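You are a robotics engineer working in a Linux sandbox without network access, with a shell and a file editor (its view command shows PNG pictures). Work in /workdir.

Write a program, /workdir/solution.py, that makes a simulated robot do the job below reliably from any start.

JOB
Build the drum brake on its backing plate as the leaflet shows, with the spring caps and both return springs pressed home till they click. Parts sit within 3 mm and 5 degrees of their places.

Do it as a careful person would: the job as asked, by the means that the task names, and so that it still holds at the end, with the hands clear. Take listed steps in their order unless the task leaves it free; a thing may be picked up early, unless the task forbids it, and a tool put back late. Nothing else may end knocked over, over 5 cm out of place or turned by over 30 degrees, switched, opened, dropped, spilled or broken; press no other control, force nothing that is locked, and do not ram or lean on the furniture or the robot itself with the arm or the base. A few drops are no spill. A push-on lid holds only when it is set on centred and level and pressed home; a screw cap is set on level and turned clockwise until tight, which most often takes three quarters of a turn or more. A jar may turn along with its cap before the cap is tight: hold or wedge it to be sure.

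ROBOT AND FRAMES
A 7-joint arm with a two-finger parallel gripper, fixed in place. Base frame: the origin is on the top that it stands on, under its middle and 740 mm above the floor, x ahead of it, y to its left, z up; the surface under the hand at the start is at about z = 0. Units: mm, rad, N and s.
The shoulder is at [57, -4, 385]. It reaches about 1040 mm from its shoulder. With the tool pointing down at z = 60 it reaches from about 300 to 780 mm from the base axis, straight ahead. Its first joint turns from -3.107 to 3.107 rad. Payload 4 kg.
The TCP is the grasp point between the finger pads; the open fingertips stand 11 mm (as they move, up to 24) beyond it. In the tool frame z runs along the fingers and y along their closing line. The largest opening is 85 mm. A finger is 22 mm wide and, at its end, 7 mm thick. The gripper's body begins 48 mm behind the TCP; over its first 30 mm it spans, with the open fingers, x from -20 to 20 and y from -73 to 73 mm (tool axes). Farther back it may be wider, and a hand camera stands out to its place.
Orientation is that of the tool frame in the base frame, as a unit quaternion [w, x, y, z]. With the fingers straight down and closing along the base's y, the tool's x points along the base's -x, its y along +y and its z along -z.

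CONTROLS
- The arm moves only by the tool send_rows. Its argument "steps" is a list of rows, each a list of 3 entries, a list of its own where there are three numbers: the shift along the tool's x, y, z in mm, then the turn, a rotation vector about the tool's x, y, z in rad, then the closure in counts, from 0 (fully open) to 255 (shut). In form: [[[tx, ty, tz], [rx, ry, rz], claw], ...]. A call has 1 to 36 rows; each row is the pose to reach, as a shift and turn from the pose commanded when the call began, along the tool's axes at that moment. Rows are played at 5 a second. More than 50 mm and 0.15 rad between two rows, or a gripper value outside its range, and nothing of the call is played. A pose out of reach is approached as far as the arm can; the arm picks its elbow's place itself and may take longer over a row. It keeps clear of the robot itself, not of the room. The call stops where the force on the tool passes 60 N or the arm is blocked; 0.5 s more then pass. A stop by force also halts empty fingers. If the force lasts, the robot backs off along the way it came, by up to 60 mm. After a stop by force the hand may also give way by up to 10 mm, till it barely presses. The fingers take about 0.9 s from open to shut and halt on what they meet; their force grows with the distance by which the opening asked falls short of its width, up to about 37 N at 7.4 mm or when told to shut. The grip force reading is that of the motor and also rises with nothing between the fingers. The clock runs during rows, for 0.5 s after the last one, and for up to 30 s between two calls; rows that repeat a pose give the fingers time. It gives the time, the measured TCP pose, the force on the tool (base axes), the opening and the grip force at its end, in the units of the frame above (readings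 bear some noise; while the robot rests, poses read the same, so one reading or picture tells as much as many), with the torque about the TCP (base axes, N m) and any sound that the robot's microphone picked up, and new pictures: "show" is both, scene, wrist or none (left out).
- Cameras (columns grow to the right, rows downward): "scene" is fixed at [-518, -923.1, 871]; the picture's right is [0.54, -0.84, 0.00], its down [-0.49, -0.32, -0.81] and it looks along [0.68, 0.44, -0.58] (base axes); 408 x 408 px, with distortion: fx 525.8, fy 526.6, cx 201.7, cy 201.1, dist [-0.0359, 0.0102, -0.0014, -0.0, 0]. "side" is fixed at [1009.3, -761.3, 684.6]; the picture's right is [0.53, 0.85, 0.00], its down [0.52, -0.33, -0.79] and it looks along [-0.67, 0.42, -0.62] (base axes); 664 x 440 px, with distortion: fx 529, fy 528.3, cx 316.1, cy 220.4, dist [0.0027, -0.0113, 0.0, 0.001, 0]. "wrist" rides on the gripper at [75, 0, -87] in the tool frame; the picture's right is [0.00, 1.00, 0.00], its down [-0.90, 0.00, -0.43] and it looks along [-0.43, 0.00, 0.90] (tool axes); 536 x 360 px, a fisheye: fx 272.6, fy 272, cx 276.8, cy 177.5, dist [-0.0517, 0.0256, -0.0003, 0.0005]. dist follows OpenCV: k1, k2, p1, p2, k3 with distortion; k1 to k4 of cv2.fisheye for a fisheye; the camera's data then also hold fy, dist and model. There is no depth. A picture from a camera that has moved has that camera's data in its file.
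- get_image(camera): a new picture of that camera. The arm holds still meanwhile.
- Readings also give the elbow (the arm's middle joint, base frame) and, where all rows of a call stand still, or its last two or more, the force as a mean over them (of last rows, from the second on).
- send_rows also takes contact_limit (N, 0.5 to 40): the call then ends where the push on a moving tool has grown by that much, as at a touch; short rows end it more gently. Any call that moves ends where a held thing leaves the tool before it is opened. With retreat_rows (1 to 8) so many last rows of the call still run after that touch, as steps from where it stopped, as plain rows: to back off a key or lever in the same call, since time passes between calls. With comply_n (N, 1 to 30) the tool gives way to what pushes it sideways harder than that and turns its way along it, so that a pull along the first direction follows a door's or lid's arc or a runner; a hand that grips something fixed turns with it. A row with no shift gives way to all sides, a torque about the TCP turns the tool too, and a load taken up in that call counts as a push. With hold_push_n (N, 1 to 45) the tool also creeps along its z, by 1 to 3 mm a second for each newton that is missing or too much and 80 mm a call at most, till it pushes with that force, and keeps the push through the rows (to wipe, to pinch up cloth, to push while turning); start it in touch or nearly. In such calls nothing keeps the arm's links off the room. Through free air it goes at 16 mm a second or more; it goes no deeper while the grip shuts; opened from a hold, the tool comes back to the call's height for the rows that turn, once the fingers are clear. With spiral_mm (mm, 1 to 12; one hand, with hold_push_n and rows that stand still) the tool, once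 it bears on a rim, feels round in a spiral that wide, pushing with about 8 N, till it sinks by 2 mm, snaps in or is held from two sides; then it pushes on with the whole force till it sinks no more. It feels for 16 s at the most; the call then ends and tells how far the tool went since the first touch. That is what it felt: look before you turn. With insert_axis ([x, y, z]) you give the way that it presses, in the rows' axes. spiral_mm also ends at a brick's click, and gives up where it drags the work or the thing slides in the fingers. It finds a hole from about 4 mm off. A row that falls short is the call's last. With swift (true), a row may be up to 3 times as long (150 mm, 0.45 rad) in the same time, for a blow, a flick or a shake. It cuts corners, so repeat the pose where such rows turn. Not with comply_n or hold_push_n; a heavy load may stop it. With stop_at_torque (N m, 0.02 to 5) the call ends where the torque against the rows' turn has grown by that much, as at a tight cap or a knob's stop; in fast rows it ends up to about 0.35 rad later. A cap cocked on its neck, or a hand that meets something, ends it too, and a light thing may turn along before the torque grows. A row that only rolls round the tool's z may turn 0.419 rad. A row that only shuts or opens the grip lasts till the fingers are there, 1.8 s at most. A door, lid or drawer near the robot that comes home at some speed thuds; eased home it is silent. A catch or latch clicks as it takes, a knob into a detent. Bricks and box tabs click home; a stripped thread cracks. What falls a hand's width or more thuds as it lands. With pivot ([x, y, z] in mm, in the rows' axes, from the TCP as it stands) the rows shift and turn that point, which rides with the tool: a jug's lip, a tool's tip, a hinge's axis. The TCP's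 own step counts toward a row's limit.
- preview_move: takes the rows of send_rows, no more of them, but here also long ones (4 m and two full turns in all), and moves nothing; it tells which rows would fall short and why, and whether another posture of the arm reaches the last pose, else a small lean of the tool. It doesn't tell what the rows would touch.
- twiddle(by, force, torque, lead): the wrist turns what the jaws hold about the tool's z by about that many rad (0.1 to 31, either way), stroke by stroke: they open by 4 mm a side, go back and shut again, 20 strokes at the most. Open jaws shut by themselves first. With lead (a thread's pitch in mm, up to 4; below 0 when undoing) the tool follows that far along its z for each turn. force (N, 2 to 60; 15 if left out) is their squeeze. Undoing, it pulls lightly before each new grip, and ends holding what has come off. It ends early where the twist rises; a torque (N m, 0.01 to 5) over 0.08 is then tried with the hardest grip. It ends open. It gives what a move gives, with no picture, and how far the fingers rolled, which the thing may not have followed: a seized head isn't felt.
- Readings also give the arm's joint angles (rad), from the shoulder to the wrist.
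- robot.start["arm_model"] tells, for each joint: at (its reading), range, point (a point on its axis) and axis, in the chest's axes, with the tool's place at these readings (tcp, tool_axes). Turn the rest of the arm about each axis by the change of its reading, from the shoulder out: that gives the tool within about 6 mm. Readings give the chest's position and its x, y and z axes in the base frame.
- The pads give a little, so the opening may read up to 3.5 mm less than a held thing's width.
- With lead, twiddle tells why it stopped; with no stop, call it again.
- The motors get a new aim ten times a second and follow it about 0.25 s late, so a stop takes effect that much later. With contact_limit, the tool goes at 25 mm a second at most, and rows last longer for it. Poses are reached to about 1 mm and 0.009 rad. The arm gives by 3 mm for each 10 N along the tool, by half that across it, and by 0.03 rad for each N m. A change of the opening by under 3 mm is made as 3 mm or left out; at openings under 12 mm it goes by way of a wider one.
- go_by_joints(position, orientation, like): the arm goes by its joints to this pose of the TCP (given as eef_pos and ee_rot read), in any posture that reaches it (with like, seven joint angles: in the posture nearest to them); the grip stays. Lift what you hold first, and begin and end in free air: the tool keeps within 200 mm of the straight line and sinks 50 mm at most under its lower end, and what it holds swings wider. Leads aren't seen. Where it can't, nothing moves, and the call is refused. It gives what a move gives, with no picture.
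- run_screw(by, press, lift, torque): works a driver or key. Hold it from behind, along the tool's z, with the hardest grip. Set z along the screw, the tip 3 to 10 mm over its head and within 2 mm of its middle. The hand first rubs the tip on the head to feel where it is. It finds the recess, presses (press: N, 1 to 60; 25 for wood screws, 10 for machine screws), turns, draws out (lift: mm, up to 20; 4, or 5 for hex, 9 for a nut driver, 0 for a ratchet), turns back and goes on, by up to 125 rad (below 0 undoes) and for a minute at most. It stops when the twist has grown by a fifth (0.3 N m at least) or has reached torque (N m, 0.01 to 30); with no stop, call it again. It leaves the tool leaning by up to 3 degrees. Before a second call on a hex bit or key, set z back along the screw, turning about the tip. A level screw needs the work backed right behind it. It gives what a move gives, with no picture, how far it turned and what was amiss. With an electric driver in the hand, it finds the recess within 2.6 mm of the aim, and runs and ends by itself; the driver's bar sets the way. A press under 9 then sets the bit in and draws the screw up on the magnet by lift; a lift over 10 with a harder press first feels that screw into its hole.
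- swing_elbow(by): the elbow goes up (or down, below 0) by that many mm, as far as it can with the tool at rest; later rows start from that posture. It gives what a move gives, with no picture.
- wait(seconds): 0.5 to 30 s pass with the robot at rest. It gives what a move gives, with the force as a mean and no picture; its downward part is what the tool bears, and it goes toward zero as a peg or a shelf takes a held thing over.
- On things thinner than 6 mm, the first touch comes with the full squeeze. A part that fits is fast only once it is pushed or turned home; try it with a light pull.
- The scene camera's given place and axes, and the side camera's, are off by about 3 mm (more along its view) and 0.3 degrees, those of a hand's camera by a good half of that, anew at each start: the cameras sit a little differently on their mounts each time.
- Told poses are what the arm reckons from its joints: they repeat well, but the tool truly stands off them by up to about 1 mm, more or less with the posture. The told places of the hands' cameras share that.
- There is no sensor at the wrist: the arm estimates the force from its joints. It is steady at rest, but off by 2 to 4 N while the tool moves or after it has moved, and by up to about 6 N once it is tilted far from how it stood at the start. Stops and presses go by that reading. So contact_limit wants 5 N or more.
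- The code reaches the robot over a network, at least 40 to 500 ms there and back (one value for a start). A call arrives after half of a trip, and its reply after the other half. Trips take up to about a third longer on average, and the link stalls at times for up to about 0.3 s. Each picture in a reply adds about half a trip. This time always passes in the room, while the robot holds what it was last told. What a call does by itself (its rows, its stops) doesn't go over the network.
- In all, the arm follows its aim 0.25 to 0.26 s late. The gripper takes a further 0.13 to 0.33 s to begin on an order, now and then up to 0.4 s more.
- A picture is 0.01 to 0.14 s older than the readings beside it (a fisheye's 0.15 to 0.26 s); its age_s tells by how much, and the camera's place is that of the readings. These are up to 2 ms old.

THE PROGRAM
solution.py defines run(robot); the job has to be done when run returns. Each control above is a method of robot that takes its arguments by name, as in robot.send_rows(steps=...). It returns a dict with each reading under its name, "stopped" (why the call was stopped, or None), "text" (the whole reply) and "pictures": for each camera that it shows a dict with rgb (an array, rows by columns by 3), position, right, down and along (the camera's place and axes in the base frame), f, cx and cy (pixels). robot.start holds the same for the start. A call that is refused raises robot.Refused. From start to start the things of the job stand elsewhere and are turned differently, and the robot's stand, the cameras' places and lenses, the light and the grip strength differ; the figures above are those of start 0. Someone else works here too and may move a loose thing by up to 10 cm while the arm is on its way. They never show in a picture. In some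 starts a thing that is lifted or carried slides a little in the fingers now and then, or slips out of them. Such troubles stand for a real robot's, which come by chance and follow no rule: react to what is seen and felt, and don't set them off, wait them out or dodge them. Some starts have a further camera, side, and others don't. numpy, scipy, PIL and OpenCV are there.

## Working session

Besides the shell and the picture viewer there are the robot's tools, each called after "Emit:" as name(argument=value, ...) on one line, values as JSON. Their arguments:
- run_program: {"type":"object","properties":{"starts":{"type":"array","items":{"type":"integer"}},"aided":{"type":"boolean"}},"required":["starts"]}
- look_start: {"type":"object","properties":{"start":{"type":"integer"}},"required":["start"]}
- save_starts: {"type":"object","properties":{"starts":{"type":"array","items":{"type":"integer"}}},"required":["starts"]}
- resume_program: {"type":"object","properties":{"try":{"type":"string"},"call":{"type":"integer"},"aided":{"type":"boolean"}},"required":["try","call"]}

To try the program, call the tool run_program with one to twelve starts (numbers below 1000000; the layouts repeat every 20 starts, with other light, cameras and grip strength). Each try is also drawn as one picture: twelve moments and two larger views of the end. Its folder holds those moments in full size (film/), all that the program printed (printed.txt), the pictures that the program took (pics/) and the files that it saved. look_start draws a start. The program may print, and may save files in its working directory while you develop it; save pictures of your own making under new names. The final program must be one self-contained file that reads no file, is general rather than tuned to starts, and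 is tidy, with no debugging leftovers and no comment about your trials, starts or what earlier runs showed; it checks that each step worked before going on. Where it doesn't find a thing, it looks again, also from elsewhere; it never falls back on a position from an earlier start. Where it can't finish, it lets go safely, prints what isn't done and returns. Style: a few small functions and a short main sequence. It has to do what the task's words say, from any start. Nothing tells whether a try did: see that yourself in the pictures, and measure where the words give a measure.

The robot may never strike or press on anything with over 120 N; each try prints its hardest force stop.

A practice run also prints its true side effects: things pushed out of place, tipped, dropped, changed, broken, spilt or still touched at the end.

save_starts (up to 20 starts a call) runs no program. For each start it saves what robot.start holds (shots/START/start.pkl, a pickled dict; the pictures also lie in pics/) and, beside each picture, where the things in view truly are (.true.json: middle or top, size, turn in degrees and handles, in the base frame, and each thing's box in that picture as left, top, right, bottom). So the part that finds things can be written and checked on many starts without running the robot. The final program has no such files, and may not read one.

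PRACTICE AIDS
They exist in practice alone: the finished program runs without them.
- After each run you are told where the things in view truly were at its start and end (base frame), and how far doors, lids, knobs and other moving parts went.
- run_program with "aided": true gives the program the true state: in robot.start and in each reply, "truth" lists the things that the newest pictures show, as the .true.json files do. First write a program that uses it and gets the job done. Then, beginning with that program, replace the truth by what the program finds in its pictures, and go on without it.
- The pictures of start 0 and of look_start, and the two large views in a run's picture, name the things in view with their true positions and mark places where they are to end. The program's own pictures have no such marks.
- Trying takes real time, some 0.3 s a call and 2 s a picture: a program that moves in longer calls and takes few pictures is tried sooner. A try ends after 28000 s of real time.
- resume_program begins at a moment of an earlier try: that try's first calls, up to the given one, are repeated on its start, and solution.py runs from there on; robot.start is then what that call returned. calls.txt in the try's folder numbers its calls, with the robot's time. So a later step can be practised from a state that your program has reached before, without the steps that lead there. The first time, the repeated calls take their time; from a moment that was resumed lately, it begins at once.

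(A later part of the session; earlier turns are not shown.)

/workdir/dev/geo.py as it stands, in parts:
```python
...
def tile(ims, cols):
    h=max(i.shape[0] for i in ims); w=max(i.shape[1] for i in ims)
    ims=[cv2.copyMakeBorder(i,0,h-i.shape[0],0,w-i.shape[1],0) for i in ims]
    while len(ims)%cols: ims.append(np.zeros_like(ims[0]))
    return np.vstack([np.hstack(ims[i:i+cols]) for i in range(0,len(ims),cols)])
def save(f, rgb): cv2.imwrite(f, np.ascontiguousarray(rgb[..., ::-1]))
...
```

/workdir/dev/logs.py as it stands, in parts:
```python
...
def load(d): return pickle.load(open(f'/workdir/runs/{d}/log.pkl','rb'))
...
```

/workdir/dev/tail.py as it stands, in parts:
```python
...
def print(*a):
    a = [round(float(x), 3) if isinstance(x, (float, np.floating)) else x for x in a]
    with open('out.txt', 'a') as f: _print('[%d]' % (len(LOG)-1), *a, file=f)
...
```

```bash
cd /workdir; sed -n 335,372p dev/main.py; cat dev/t3.py; cat dev/t2.py; ls runs | tail -20; ls runs/011*/ | head -30
```

```text
    half = int(np.linalg.norm(face[:, :2], axis=1).max() / cell) + 8
    inside = np.zeros((2 * half + 1,) * 2, np.float32)
    cv2.fillPoly(inside, [np.round(16 * (apply(pose(yaw=yaw), face)[:, :2] / cell + half)).astype(np.int32)], 1, shift=4)
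    around = cv2.dilate(inside, np.ones((3, 3)), iterations=5) - cv2.dilate(inside, np.ones((3, 3)))
    return inside / inside.sum() - around / around.sum()


def search(views, frame, box, face, colour, turns=0, cell=1.5, count=6):
    """The likeliest places of a level face of one colour in a box of a frame, each with its contrast."""
    xs, ys = np.arange(*box[0], cell), np.arange(*box[1], cell)
    grid = apply(frame, np.stack(np.broadcast_arrays(xs, ys[:, None], face[0, 2]), -1))
    total, weights = np.zeros(grid.shape[:2]), 1e-20
    for view in views:
        seen = view.sees(grid)
        if seen.any():
            rgb = cv2.remap(view.picture["rgb"], view.project(grid).astype(np.float32), None, cv2.INTER_LINEAR)
            weight = seen / np.linalg.norm(grid - view.camera[:3, 3], axis=-1) ** 4
            total, weights = total + weight * likeness(rgb, seen, colour), weights + weight
    yaws = np.arange(0, 2 * np.pi / turns, min(0.2, 4 * cell / abs(face[:, :2]).max())) if turns else [0.0]
    scores = np.stack([cv2.filter2D((total / weights).astype(np.float32), -1, stencil(face, yaw, cell)) for yaw in yaws])
    top, places = scores.max(0), []
    for _ in range(count):
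        row, column = np.unravel_index(top.argmax(), top.shape)
        places.append((frame @ pose(xs[column], ys[row], 0, yaws[scores[:, row, column].argmax()]), top[row, column]))
        cv2.circle(top, (int(column), int(row)), 12, -1, -1)
    return places


# ---------------------------------------------------------------- the arm

class Arm:
    """The robot's moves in the base frame; `aim` is the commanded pose and `tool` the measured one."""

    def __init__(self, robot):
        self.robot, self.claw, self.clicks, self.mount, self.aim = robot, 0, 0, np.zeros(6), np.eye(4)
        self.note(robot.start)

    def note(self, reply, trust=1.0):
from t6 import *
import time
for d in dirs(sys.argv[1]):
    vs=survey_views(d); P=plate_of(d); out=d[9:].ljust(2); t=time.time()
    for n,p in PARTS.items():
        c=search(vs,raised(P,p.rest),BOARD,p.face,p.colour,p.turns,count=5); good=[];bad=[]
        for T,q in c:
            S,f=p.fit(vs,T,LEVEL); e=min(np.linalg.norm(apply(np.linalg.inv(P),S[:3,3])[:2]-x) for x in NOM[n])
            (good if e<3 and (p.turns!=1 or abs(wrap(yaw_of(S)-yaw_of(P)))<.03) else bad).append((q,f))
        b=max(bad,key=lambda x:x[0]*x[1]); g=min(good,key=lambda x:x[0]*x[1]) if len(good)>=len(NOM[n]) else (0,0)
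        out+='|%2d*%2d %2d*%2d'%tuple(min(99,100*x) for x in g+b)
    print(out,round(time.time()-t,1))
from logs import *
import time
RIM=np.vstack([arc(0,0,40,108)])
for i in range(20):
    s=pickle.load(open(f'shots/{i}/start.pkl','rb')); out=''
    P=np.array([370,-345]) if s['pictures']['side']['position'][1]<0 else np.array([395,320])
    for cams in (['scene'],['side'],['scene','side']):
        vs=[View(s['pictures'][c]) for c in cams]; t=time.time()
        c=search(vs,np.eye(4),((-300,900),(-850,850)),disc(106,36),'grey',cell=4,count=4)
        out+=' | '+' '.join('%3d:%.2f'%(min(999,np.linalg.norm(T[:2,3]-P)),q) for T,q in c[:3])
    print(i,out,round(time.time()-t,2))
008_start8
009_start13
009_start14
009_start9
010_start15
010_start16
010_start17
010_start18
010_start19
010_start20
010_start21
010_start22
010_start23
010_start24
010_start25
010_start34
011_start10
011_start15
011_start2
011_start8
runs/011_start10/:
calls.txt
film
film.png
log.pkl
out.txt
pics
printed.txt
solution.py

runs/011_start15/:
calls.txt
film
film.png
log.pkl
out.txt
pics
printed.txt
solution.py

runs/011_start2/:
calls.txt
film
film.png
log.pkl
out.txt
pics
printed.txt
solution.py
```

View /workdir/start0/pics/000_side.png

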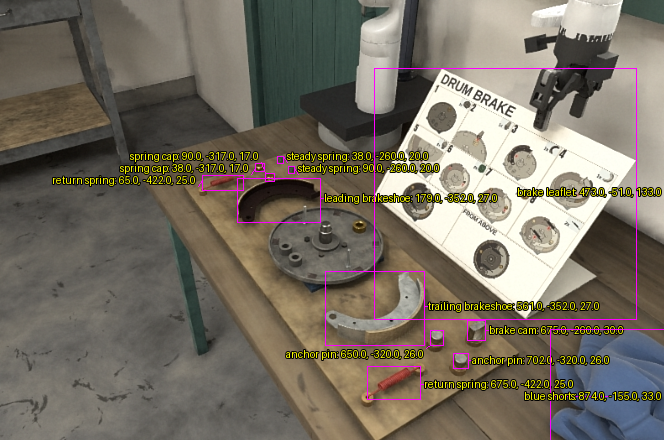

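```bash
cd /workdir/dev; python ev.py '009* 010*' 2>&1 | cut -c1-260 | grep -v '^$' | head -70; cat /workdir/runs/010_start18/printed.txt | head -30
```

```text
009_start9
  [49] trailing brakeshoe in hand [0.18 0.33 3.56] tilt 2 yaw 0.0 at [ 561. -354.   43.] tool [ 588.7 -354.4   41.8]->[ 589.  -355.2   61.4] gap 39.0 ['pick:537', 'install:625'] t=135.8
009_start13
009_start14
  [106] steady spring in hand [-55.   -11.87 101.86] tilt 90 yaw 73.0 at [ 191. -285.   19.] tool [  89.7 -259.8  140.7]->[ 246.  -297.   139.4] gap 0.0 ['place:584', 'install:626'] t=256.3
  [124] steady spring moved [ 439. -361.   73.]->[ 439. -392.   60.] yaw 90.0->-89.0 tilt 90 tool [ 438.6 -362.7   92.5] ['set_fingers:400', 'release:575'] t=311.3
010_start15
010_start16
010_start17
  [31] leading brakeshoe moved [ 179. -352.   27.]->[ 181. -411.   27.] yaw 0.0->0.0 tilt 0 tool [ 150.2 -355.3   87.4] ['look:405', 'approach:512'] t=97.9
010_start18
  [53] trailing brakeshoe in hand [0.27 0.73 3.28] tilt 0 yaw 90.0 at [393. 372.  51.] tool [395.4 400.9 107. ]->[395.2 400.7  69.1] gap 39.2 ['lower:559', 'place:592'] t=140.7
  [155] return spring in hand [-0.19  1.63  2.2 ] tilt 1 yaw 90.0 at [342. 321. 113.] tool [471.6  15.5 139.7]->[342.5 322.1 138.9] gap 54.0 ['place:586', 'install:628'] t=371.4
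  [177] return spring in hand [-36.49 -14.6   94.92] tilt 79 yaw 150.0 at [435. 471.  17.] tool [470.1 622.9 139.2]->[458.2 475.4 139.6] gap 9.2 ['place:586', 'install:628'] t=410.6
010_start19
010_start20
010_start21
  [35] leading brakeshoe in hand [-0.97  0.    2.83] tilt 1 yaw 90.0 at [391. 267. 121.] tool [406.6 100.9 140.4]->[396.6 239.9 139.2] gap 39.0 ['place:586', 'install:628'] t=94.9
  [44] trailing brakeshoe moved [403. 511.  27.]->[376. 527.  27.] yaw 90.0->86.0 tilt 0 tool [406.7 540.3  86.3] ['look:405', 'approach:512'] t=122.5
  [72] anchor pin in hand [49.82 -8.14 90.62] tilt 77 yaw 66.0 at [424. 468.  21.] tool [371.5 600.7 139.3]->[432.7 418.4 140.7] gap 0.0 ['place:586', 'install:628'] t=191.9
010_start22
  [122] steady spring in hand [ 0.01  5.22 14.89] tilt 0 yaw 90.0 at [395. 245.  61.] tool [393.2 245.2  95.7]->[388.4 245.2 110.6] gap 14.7 ['place:597', 'install:628'] t=338.4
  [133] steady spring in hand [ 8.97  8.55 14.46] tilt 0 yaw 90.0 at [395. 244.  61.] tool [393.8 243.5  95.8]->[386.1 235.3 110.3] gap 14.7 ['place:597', 'install:628'] t=373.3
  [139] steady spring in hand [-2.   -2.49 -6.27] tilt 0 yaw 90.0 at [395. 244.  61.] tool [392.4 242.3 101.9]->[394.7 244.   95.6] gap 14.7 ['lower:563', 'place:592'] t=385.1
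  [140] steady spring in hand [-0.1   0.06 19.8 ] tilt 0 yaw 90.0 at [395. 244.  61.] tool [394.7 244.   95.6]->[394.7 244.1 115.4] gap 14.7 ['place:597', 'install:628'] t=386.7
  [165] steady spring in hand [ 1.31  6.28 16.59] tilt 0 yaw 89.0 at [393. 245.  61.] tool [393.2 244.3  96.3]->[387.4 243.2 112.9] gap 14.7 ['place:597', 'install:628'] t=467.8
  [172] steady spring in hand [-0.68  0.04 20.69] tilt 0 yaw 89.0 at [394. 245.  61.] tool [396.2 243.9  96.4]->[396.4 244.3 117.1] gap 14.7 ['place:597', 'install:628'] t=486.5
  [178] steady spring in hand [1.1  2.19 0.33] tilt 1 yaw 89.0 at [395. 244.  61.] tool [395.5 246.   96.3]->[393.4 243.3  96.6] gap 14.7 ['lower:563', 'place:592'] t=514.1
  [179] steady spring in hand [ 8.87  8.13 14.22] tilt 0 yaw 89.0 at [395. 244.  61.] tool [393.4 243.3  96.6]->[386.1 235.2 110.9] gap 14.7 ['place:597', 'install:628'] t=515.9
  [185] steady spring in hand [-1.49 -2.51 -6.16] tilt 0 yaw 89.0 at [395. 244.  61.] tool [391.9 242.8 102.5]->[394.1 244.1  96.3] gap 14.7 ['lower:563', 'place:592'] t=527.5
  [186] steady spring in hand [ 0.06  0.86 19.5 ] tilt 0 yaw 89.0 at [395. 244.  61.] tool [394.1 244.1  96.3]->[393.3 244.1 115.8] gap 14.7 ['place:597', 'install:628'] t=529.0
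  [211] steady spring in hand [ 6.77  6.26 14.38] tilt 0 yaw 89.0 at [394. 244.  61.] tool [393.7 243.9  96. ]->[388.  237.7 110.4] gap 14.7 ['place:597', 'install:628'] t=611.6
  [218] steady spring in hand [-0.63  0.75 19.79] tilt 0 yaw 89.0 at [396. 245.  61.] tool [396.6 245.7  96.2]->[396.3 246.5 116. ] gap 14.7 ['place:597', 'install:628'] t=630.5
  [225] steady spring in hand [ 4.17  3.8  14.08] tilt 0 yaw 90.0 at [394. 244.  61.] tool [393.9 244.1  96.1]->[390.5 240.4 110.2] gap 14.7 ['place:597', 'install:628'] t=659.8
  [232] steady spring in hand [-0.89  0.46 20.6 ] tilt 0 yaw 90.0 at [396. 245.  61.] tool [396.4 245.1  96.2]->[396.3 246.  116.8] gap 14.7 ['place:597', 'install:628'] t=679.0
  [257] steady spring in hand [ 2.21  6.74 15.48] tilt 0 yaw 90.0 at [394. 245.  61.] tool [393.4 243.9  96. ]->[387.3 241.8 111.5] gap 14.7 ['place:597', 'install:628'] t=760.6
  [264] steady spring in hand [ 0.96 -0.25 19.53] tilt 0 yaw 90.0 at [395. 245.  61.] tool [395.2 243.5  96.3]->[395.3 243.1 115.8] gap 14.7 ['place:597', 'install:628'] t=779.5
  [271] steady spring in hand [ 6.14  6.88 14.33] tilt 0 yaw 90.0 at [393. 245.  61.] tool [393.5 243.3  96.2]->[387.3 237.7 110.5] gap 14.7 ['place:597', 'install:628'] t=808.6
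  [277] steady spring in hand [-0.11  2.4  -0.01] tilt 1 yaw 90.0 at [395. 246.  61.] tool [393.6 244.5  96.2]->[393.2 245.9  96.2] gap 14.7 ['lower:563', 'place:592'] t=835.1
  [278] steady spring in hand [-2.19  0.3  16.5 ] tilt 0 yaw 90.0 at [395. 246.  61.] tool [393.2 245.9  96.2]->[393.1 247.9 112.7] gap 14.7 ['place:597', 'install:628'] t=836.7
  [304] steady spring in hand [-0.27 -0.2  20.3 ] tilt 0 yaw 90.0 at [395. 244.  61.] tool [394.  242.4  95.7]->[393.9 242.1 116. ] gap 14.7 ['place:597', 'install:628'] t=911.9
  [310] steady spring in hand [ 2.17 -0.54 -0.38] tilt 0 yaw 90.0 at [394. 244.  61.] tool [395.2 245.4  95.7]->[394.3 242.6  95.3] gap 14.7 ['lower:563', 'place:592'] t=930.8
  [311] steady spring in hand [ 1.15 -0.24 20.12] tilt 0 yaw 90.0 at [394. 245.  61.] tool [394.3 242.6  95.3]->[394.2 242.1 115.4] gap 14.7 ['place:597', 'install:628'] t=932.3
  [317] steady spring in hand [1.13 2.2  0.04] tilt 1 yaw 90.0 at [395. 244.  61.] tool [395.4 245.2  95.7]->[393.6 242.5  95.7] gap 14.3 ['lower:563', 'place:592'] t=960.1
  [318] steady spring in hand [ 6.11  6.67 14.06] tilt 0 yaw 90.0 at [395. 244.  61.] tool [393.6 242.5  95.7]->[387.5 237.1 109.8] gap 14.3 ['place:597', 'install:628'] t=961.9
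  [325] steady spring in hand [-1.6   0.25 16.61] tilt 0 yaw 90.0 at [395. 245.  61.] tool [393.9 245.3  95.5]->[393.7 246.9 112.1] gap 14.3 ['place:597', 'install:628'] t=990.2
010_start23
010_start24
  [52] trailing brakeshoe in hand [ 0.75 -0.18  3.61] tilt 3 yaw 0.0 at [ 423. -344.   89.] tool [ 450.4 -346.4  111.9]->[ 450.2 -346.7  107.5] gap 39.3 ['lower:558', 'place:592'] t=145.4
  [156] return spring in hand [ -3.22 -23.74  93.64] tilt 140 yaw 51.0 at [ 501. -334.   23.] tool [ 671.9 -424.2  139.1]->[ 473.  -334.9  140.1] gap 20.7 ['place:586', 'install:628'] t=400.8
010_start25
  [163] return spring in hand [1.52 2.5  0.19] tilt 0 yaw 90.0 at [342. 319. 116.] tool [474.9  15.2 140.8]->[340.7 320.6 140. ] gap 54.0 ['place:586', 'install:628'] t=388.4
010_start34
  [23] brake cam in hand [ 1.71 30.59 95.62] tilt 104 yaw -105.0 at [ 645. -262.   22.] tool [ 675.1 -260.3   74.2]->[ 675.4 -260.5  140.9] gap 0.0 ['rise:399', 'pick:540'] t=64.2
```

```bash
cd /workdir; grep -h DROP runs/011*/out.txt; cat dev/t6.py; python - <<'E'
import pickle
s=pickle.load(open('shots/0/start.pkl','rb')); print(s['arm_model'])
E
```

```text
[24] DROP brake cam 0.896 [18.94 93.16 47.  ] -140.0 90 [34.0, 60.0]
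[66] DROP anchor pin 0.311 [147.06 -11.69  21.  ] 35.0 77 [6.0, 35.0]
[81] DROP anchor pin 0.526 [143.09 -37.7   26.  ] 0.0 0 [12.0, 40.0]
[96] DROP steady spring 0.584 [-132.98   20.99   20.  ] -1.0 0 [12.0, 28.0]
[111] DROP steady spring 0.592 [-55.99  31.08  61.  ] 0.0 0 [53.0, 69.0]
[126] DROP spring cap 0.581 [-145.96    7.98   17.  ] 0.0 0 [12.0, 22.0]
[141] DROP spring cap 0.393 [-93.97  13.04  71.  ] 0.0 0 [66.0, 76.0]
[156] DROP return spring 0.101 [-202.88  -63.09   17.  ] 78.0 79 [9.0, 26.0]
[172] DROP return spring 0.62 [ 88.14 -81.76  17.  ] 84.0 79 [9.0, 26.0]
[196] DROP leading shoe 0.463 [-124.95   -4.     35.  ] 1.0 10 [11.0, 59.0]
[24] DROP brake cam 0.613 [104.91  81.97  30.  ] -1.0 0 [12.0, 49.0]
[65] DROP anchor pin 0.197 [255.75   1.66  26.  ] 1.0 0 [12.0, 40.0]
[80] DROP anchor pin 0.506 [ 191.52 -116.21   21.  ] -135.0 77 [4.0, 37.0]
[96] DROP steady spring 0.295 [-215.16   44.6    19.  ] -4.0 90 [12.0, 27.0]
[112] DROP steady spring 0.607 [-79.31 -31.67  41.  ] 24.0 90 [31.0, 52.0]
[127] DROP spring cap 0.278 [-255.21   20.68   17.  ] 0.0 0 [12.0, 22.0]
[142] DROP spring cap 0.599 [-45.19  31.27  39.  ] 20.0 0 [34.0, 44.0]
[157] DROP return spring 0.209 [-176.37  -59.47   17.  ] 65.0 79 [9.0, 26.0]
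[173] DROP return spring 0.649 [136.67 -39.1   24.  ] -156.0 175 [11.0, 37.0]
[194] DROP trailing shoe 0.487 [118.77  10.94  41.  ] -13.0 14 [3.0, 78.0]
[207] DROP leading shoe 0.476 [-147.25    0.47   36.  ] 0.0 7 [8.0, 65.0]
[24] DROP brake cam 0.658 [111.51  97.92  22.  ] -34.0 104 [7.0, 37.0]
[65] DROP anchor pin 0.413 [44.57 17.87 43.  ] 166.0 77 [26.0, 59.0]
[80] DROP anchor pin 0.174 [188.61 -36.02  26.  ] -16.0 180 [12.0, 40.0]
[96] DROP steady spring 0.404 [-165.44   36.72   20.  ] 89.0 0 [12.0, 28.0]
[112] DROP steady spring 0.598 [-32.42   4.82  42.  ] -166.0 180 [34.0, 50.0]
[141] DROP leading shoe 0.749 [-159.41   -5.28   29.  ] 91.0 2 [11.0, 47.0]
[25] DROP brake cam 0.338 [227.  151.9  14. ] 29.0 124 [-5.0, 34.0]
[60] DROP anchor pin 0.668 [  2.74 -68.85  60.  ] 56.0 80 [47.0, 74.0]
[75] DROP anchor pin 0.516 [138.64 -39.4   26.  ] 91.0 0 [12.0, 40.0]
[90] DROP steady spring 0.216 [-218.51    4.42   19.  ] 99.0 90 [10.0, 29.0]
[105] DROP steady spring 0.273 [-175.68   55.56   19.  ] -177.0 90 [12.0, 27.0]
[120] DROP spring cap 0.51 [-169.53   10.58   17.  ] 89.0 0 [12.0, 22.0]
[135] DROP spring cap 0.272 [-131.54   13.71   17.  ] 90.0 0 [12.0, 22.0]
[150] DROP return spring 0.187 [-195.33  -48.51   24.  ] 161.0 169 [11.0, 37.0]
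[165] DROP return spring 0.405 [165.7  -59.31  17.  ] 138.0 79 [9.0, 26.0]
[186] DROP trailing shoe 0.235 [101.53  -5.52  42.  ] 67.0 17 [2.0, 83.0]
[199] DROP leading shoe 0.415 [-137.49   -2.31   32.  ] 88.0 12 [4.0, 60.0]
from logs import *
import sys
NOM={'brake cam':[(305,85)],'leading shoe':[(-138,-10)],'trailing shoe':[(138,-10)],'anchor pin':[(280,25),(332,25)],'steady spring':[(-280,85),(-332,85)],'spring cap':[(-280,28),(-332,28)],'return spring':[(-305,-77),(305,-77)]}
def survey_views(d):
    L,F=load(d); m=mount_of(L,F)
    if d<'009': idx=[3,11,13]
    else: idx=[i for i,e in enumerate(L) if e['reply'].get('pictures') and any('survey' in w for w in e['where'])][:3]
    return [view(L,k,m) for k in idx]
def stats(v,T,face):
    xs=np.arange(-120,120,1.); g=apply(T,np.stack(np.broadcast_arrays(xs,xs[:,None],face[0,2]),-1))
    ins=np.zeros(g.shape[:2],np.uint8); cv2.fillPoly(ins,[np.round(face[:,:2]+120).astype(np.int32)],1)
    ar=cv2.dilate(ins,np.ones((3,3)),iterations=9)-cv2.dilate(ins,np.ones((3,3)),iterations=2)
    rgb=cv2.remap(v.picture['rgb'],v.project(g).astype(np.float32),None,cv2.INTER_LINEAR)
    return np.median(np.log(rgb[ins>0]+6.),0),np.median(np.log(rgb[ar>0]+6.),0)
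if __name__=='__main__':
  for d in dirs('007* 008* 009*'):
    vs=survey_views(d); P=plate_of(d); out=d[:3]+d[9:].ljust(2)
    for n in ('brake cam','leading shoe','trailing shoe','anchor pin'):
        p=PARTS[n]; T=raised(P,p.rest)@pose(*NOM[n][0]); v=min(vs,key=lambda v:np.linalg.norm(v.camera[:3,3]-T[:3,3]))
        xs,ys=np.arange(*BOARD[0],3),np.arange(*BOARD[1],3); grid=apply(P,np.stack(np.broadcast_arrays(xs,ys[:,None],28),-1)); seen=v.sees(grid)
        light=np.log(cv2.remap(v.picture['rgb'],v.project(grid).astype(np.float32),None,cv2.INTER_LINEAR)+6.); w=light[...,0]-light[...,2]; lo,hi=np.percentile(w[seen],[85,97]); wood=np.median(light[seen&(w>=lo)&(w<=hi)],0)
        a,b=stats(v,T,p.face); a-=wood; b-=wood
        out+=' | br %3d/%3d bg %3d/%3d g %4d/%3d'%tuple(100*x for x in (a[2]-a[0],b[2]-b[0],a[2]-a[1],b[2]-b[1],a[1],b[1]))
    print(out)
{'at': [-0.6072, 0.82275, -1.14162, 1.56783, 0.7737, 1.26257, 2.48116], 'range': [[-3.05433, 3.05433], [-2.19911, 2.19911], [-3.05433, 3.05433], [0.03491, 2.53073], [-3.05433, 3.05433], [-2.04204, 2.04204], [-3.05433, 3.05433]], 'point': [[60.0, 0.0, -128.3], [56.9, -4.4, 0.0], [179.9, -97.6, 143.1], [304.9, -181.2, 290.5], [460.1, -55.0, 231.6], [539.7, 7.0, 199.5], [539.6, 7.3, 32.0]], 'axis': [[0.0, 0.0, 1.0], [0.5705, 0.8213, 0.0], [-0.602, 0.4182, -0.6803], [-0.2706, 0.6947, 0.6665], [-0.753, -0.5841, 0.303], [-0.6127, 0.7903, 0.0007], [0.0001, -0.0008, 1.0]], 'slides': [False, False, False, False, False, False, False], 'tcp': [539.6, 7.4, -110.0], 'tool_axes': [[-1.0, 0.0008, 0.0001], [0.0008, 1.0, 0.0008], [-0.0001, 0.0008, -1.0]]}
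```

```bash
cd /workdir; python - <<'E'
import json,glob
f=glob.glob('shots/0/**/*side*.true.json',recursive=True)[0]
d=json.load(open(f))
for t in (d if isinstance(d,list) else d['things']): print({k:v for k,v in t.items() if k!='box'})
E
ls shots/0 shots/0/*; cat runs/011_start2/calls.txt | head -30
```

```text
{'name': 'brake cam', 'centre': [675.0, -260.0, 30.0], 'size': [22.0, 26.0, 37.0], 'yaw': 0.0, 'tilt': 0, 'foot_top_z': [12.0, 49.0]}
{'name': 'leading brakeshoe', 'centre': [179.0, -352.0, 27.0], 'size': [95.0, 183.0, 30.0], 'yaw': 0.0, 'tilt': 0, 'foot_top_z': [12.0, 42.0]}
{'name': 'anchor pin', 'centre': [650.0, -320.0, 26.0], 'size': [19.0, 19.0, 28.0], 'yaw': 0.0, 'tilt': 0, 'foot_top_z': [12.0, 40.0]}
{'name': 'steady spring', 'centre': [90.0, -260.0, 20.0], 'size': [15.0, 15.0, 16.0], 'yaw': 0.0, 'tilt': 0, 'foot_top_z': [12.0, 28.0]}
{'name': 'trailing brakeshoe', 'centre': [561.0, -352.0, 27.0], 'size': [95.0, 183.0, 30.0], 'yaw': 0.0, 'tilt': 0, 'foot_top_z': [12.0, 42.0]}
{'name': 'anchor pin', 'centre': [702.0, -320.0, 26.0], 'size': [19.0, 19.0, 28.0], 'yaw': 0.0, 'tilt': 0, 'foot_top_z': [12.0, 40.0]}
{'name': 'steady spring', 'centre': [38.0, -260.0, 20.0], 'size': [15.0, 15.0, 16.0], 'yaw': 0.0, 'tilt': 0, 'foot_top_z': [12.0, 28.0]}
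{'name': 'spring cap', 'centre': [90.0, -317.0, 17.0], 'size': [20.0, 20.0, 10.0], 'yaw': 0.0, 'tilt': 0, 'foot_top_z': [12.0, 22.0]}
{'name': 'return spring', 'centre': [65.0, -422.0, 25.0], 'size': [99.0, 13.0, 24.0], 'yaw': 90.0, 'tilt': 0, 'foot_top_z': [13.0, 37.0]}
{'name': 'spring cap', 'centre': [38.0, -317.0, 17.0], 'size': [20.0, 20.0, 10.0], 'yaw': 0.0, 'tilt': 0, 'foot_top_z': [12.0, 22.0]}
{'name': 'return spring', 'centre': [675.0, -422.0, 25.0], 'size': [99.0, 13.0, 24.0], 'yaw': 90.0, 'tilt': 0, 'foot_top_z': [13.0, 37.0]}
{'name': 'brake leaflet', 'centre': [473.0, -51.0, 133.0], 'size': [420.0, 193.0, 265.0], 'yaw': 0.0, 'tilt': 0, 'foot_top_z': [0.0, 265.0]}
{'name': 'blue shorts', 'centre': [874.0, -155.0, 33.0], 'corners': [[839.0, -276.0, 1.0], [995.0, -129.0, 1.0], [889.0, -20.0, 7.0], [756.0, -93.0, 10.0]], 'top_z': 123.0, 'own_corners': [[926.0, -163.0, 1.0], [921.0, -46.0, 1.0], [813.0, -32.0, 3.0], [786.0, -181.0, 3.0]], 'lies_open': 0.18, 'neck': [858.0, -76.0, 1.0]}
shots/0/start.pkl

shots/0:
pics
start.pkl

shots/0/pics:
000_scene.json
000_scene.png
000_scene.true.json
000_side.json
000_side.png
000_side.true.json
000_wrist.json
000_wrist.png
000_wrist.true.json
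1 1.7 s send_rows
2 7.9 s go_by_joints
3 9.1 s send_rows
4 19.8 s go_by_joints
5 21.1 s send_rows
6 25.9 s go_by_joints
7 27.2 s send_rows
8 32.8 s go_by_joints
9 34.0 s send_rows
10 39.5 s go_by_joints
11 40.7 s send_rows
12 43.4 s go_by_joints
13 44.6 s send_rows
14 47.9 s go_by_joints
15 49.1 s send_rows
16 51.6 s go_by_joints
17 53.6 s send_rows
18 57.1 s send_rows
19 59.0 s send_rows
20 60.6 s send_rows
21 62.2 s send_rows
22 62.4 s get_image
23 65.2 s send_rows
24 65.4 s get_image
25 67.6 s go_by_joints
26 69.0 s send_rows
27 70.1 s send_rows
28 75.5 s go_by_joints
29 76.9 s send_rows
30 78.1 s send_rows
```

```bash
cd /workdir/dev; python - <<'E'
from logs import *
ims=[]
for i in (0,2):
    s=pickle.load(open(f'../shots/{i}/start.pkl','rb'))
    for c in ('scene','side'): ims.append(s['pictures'][c]['rgb'])
    print(s['pictures']['side']['position'])
geo.save('../pics/a0.png',geo.tile(ims,2))
E
```

```text
[1009.3 -761.3  684.6]
[1023.9  814.8  629.7]
```

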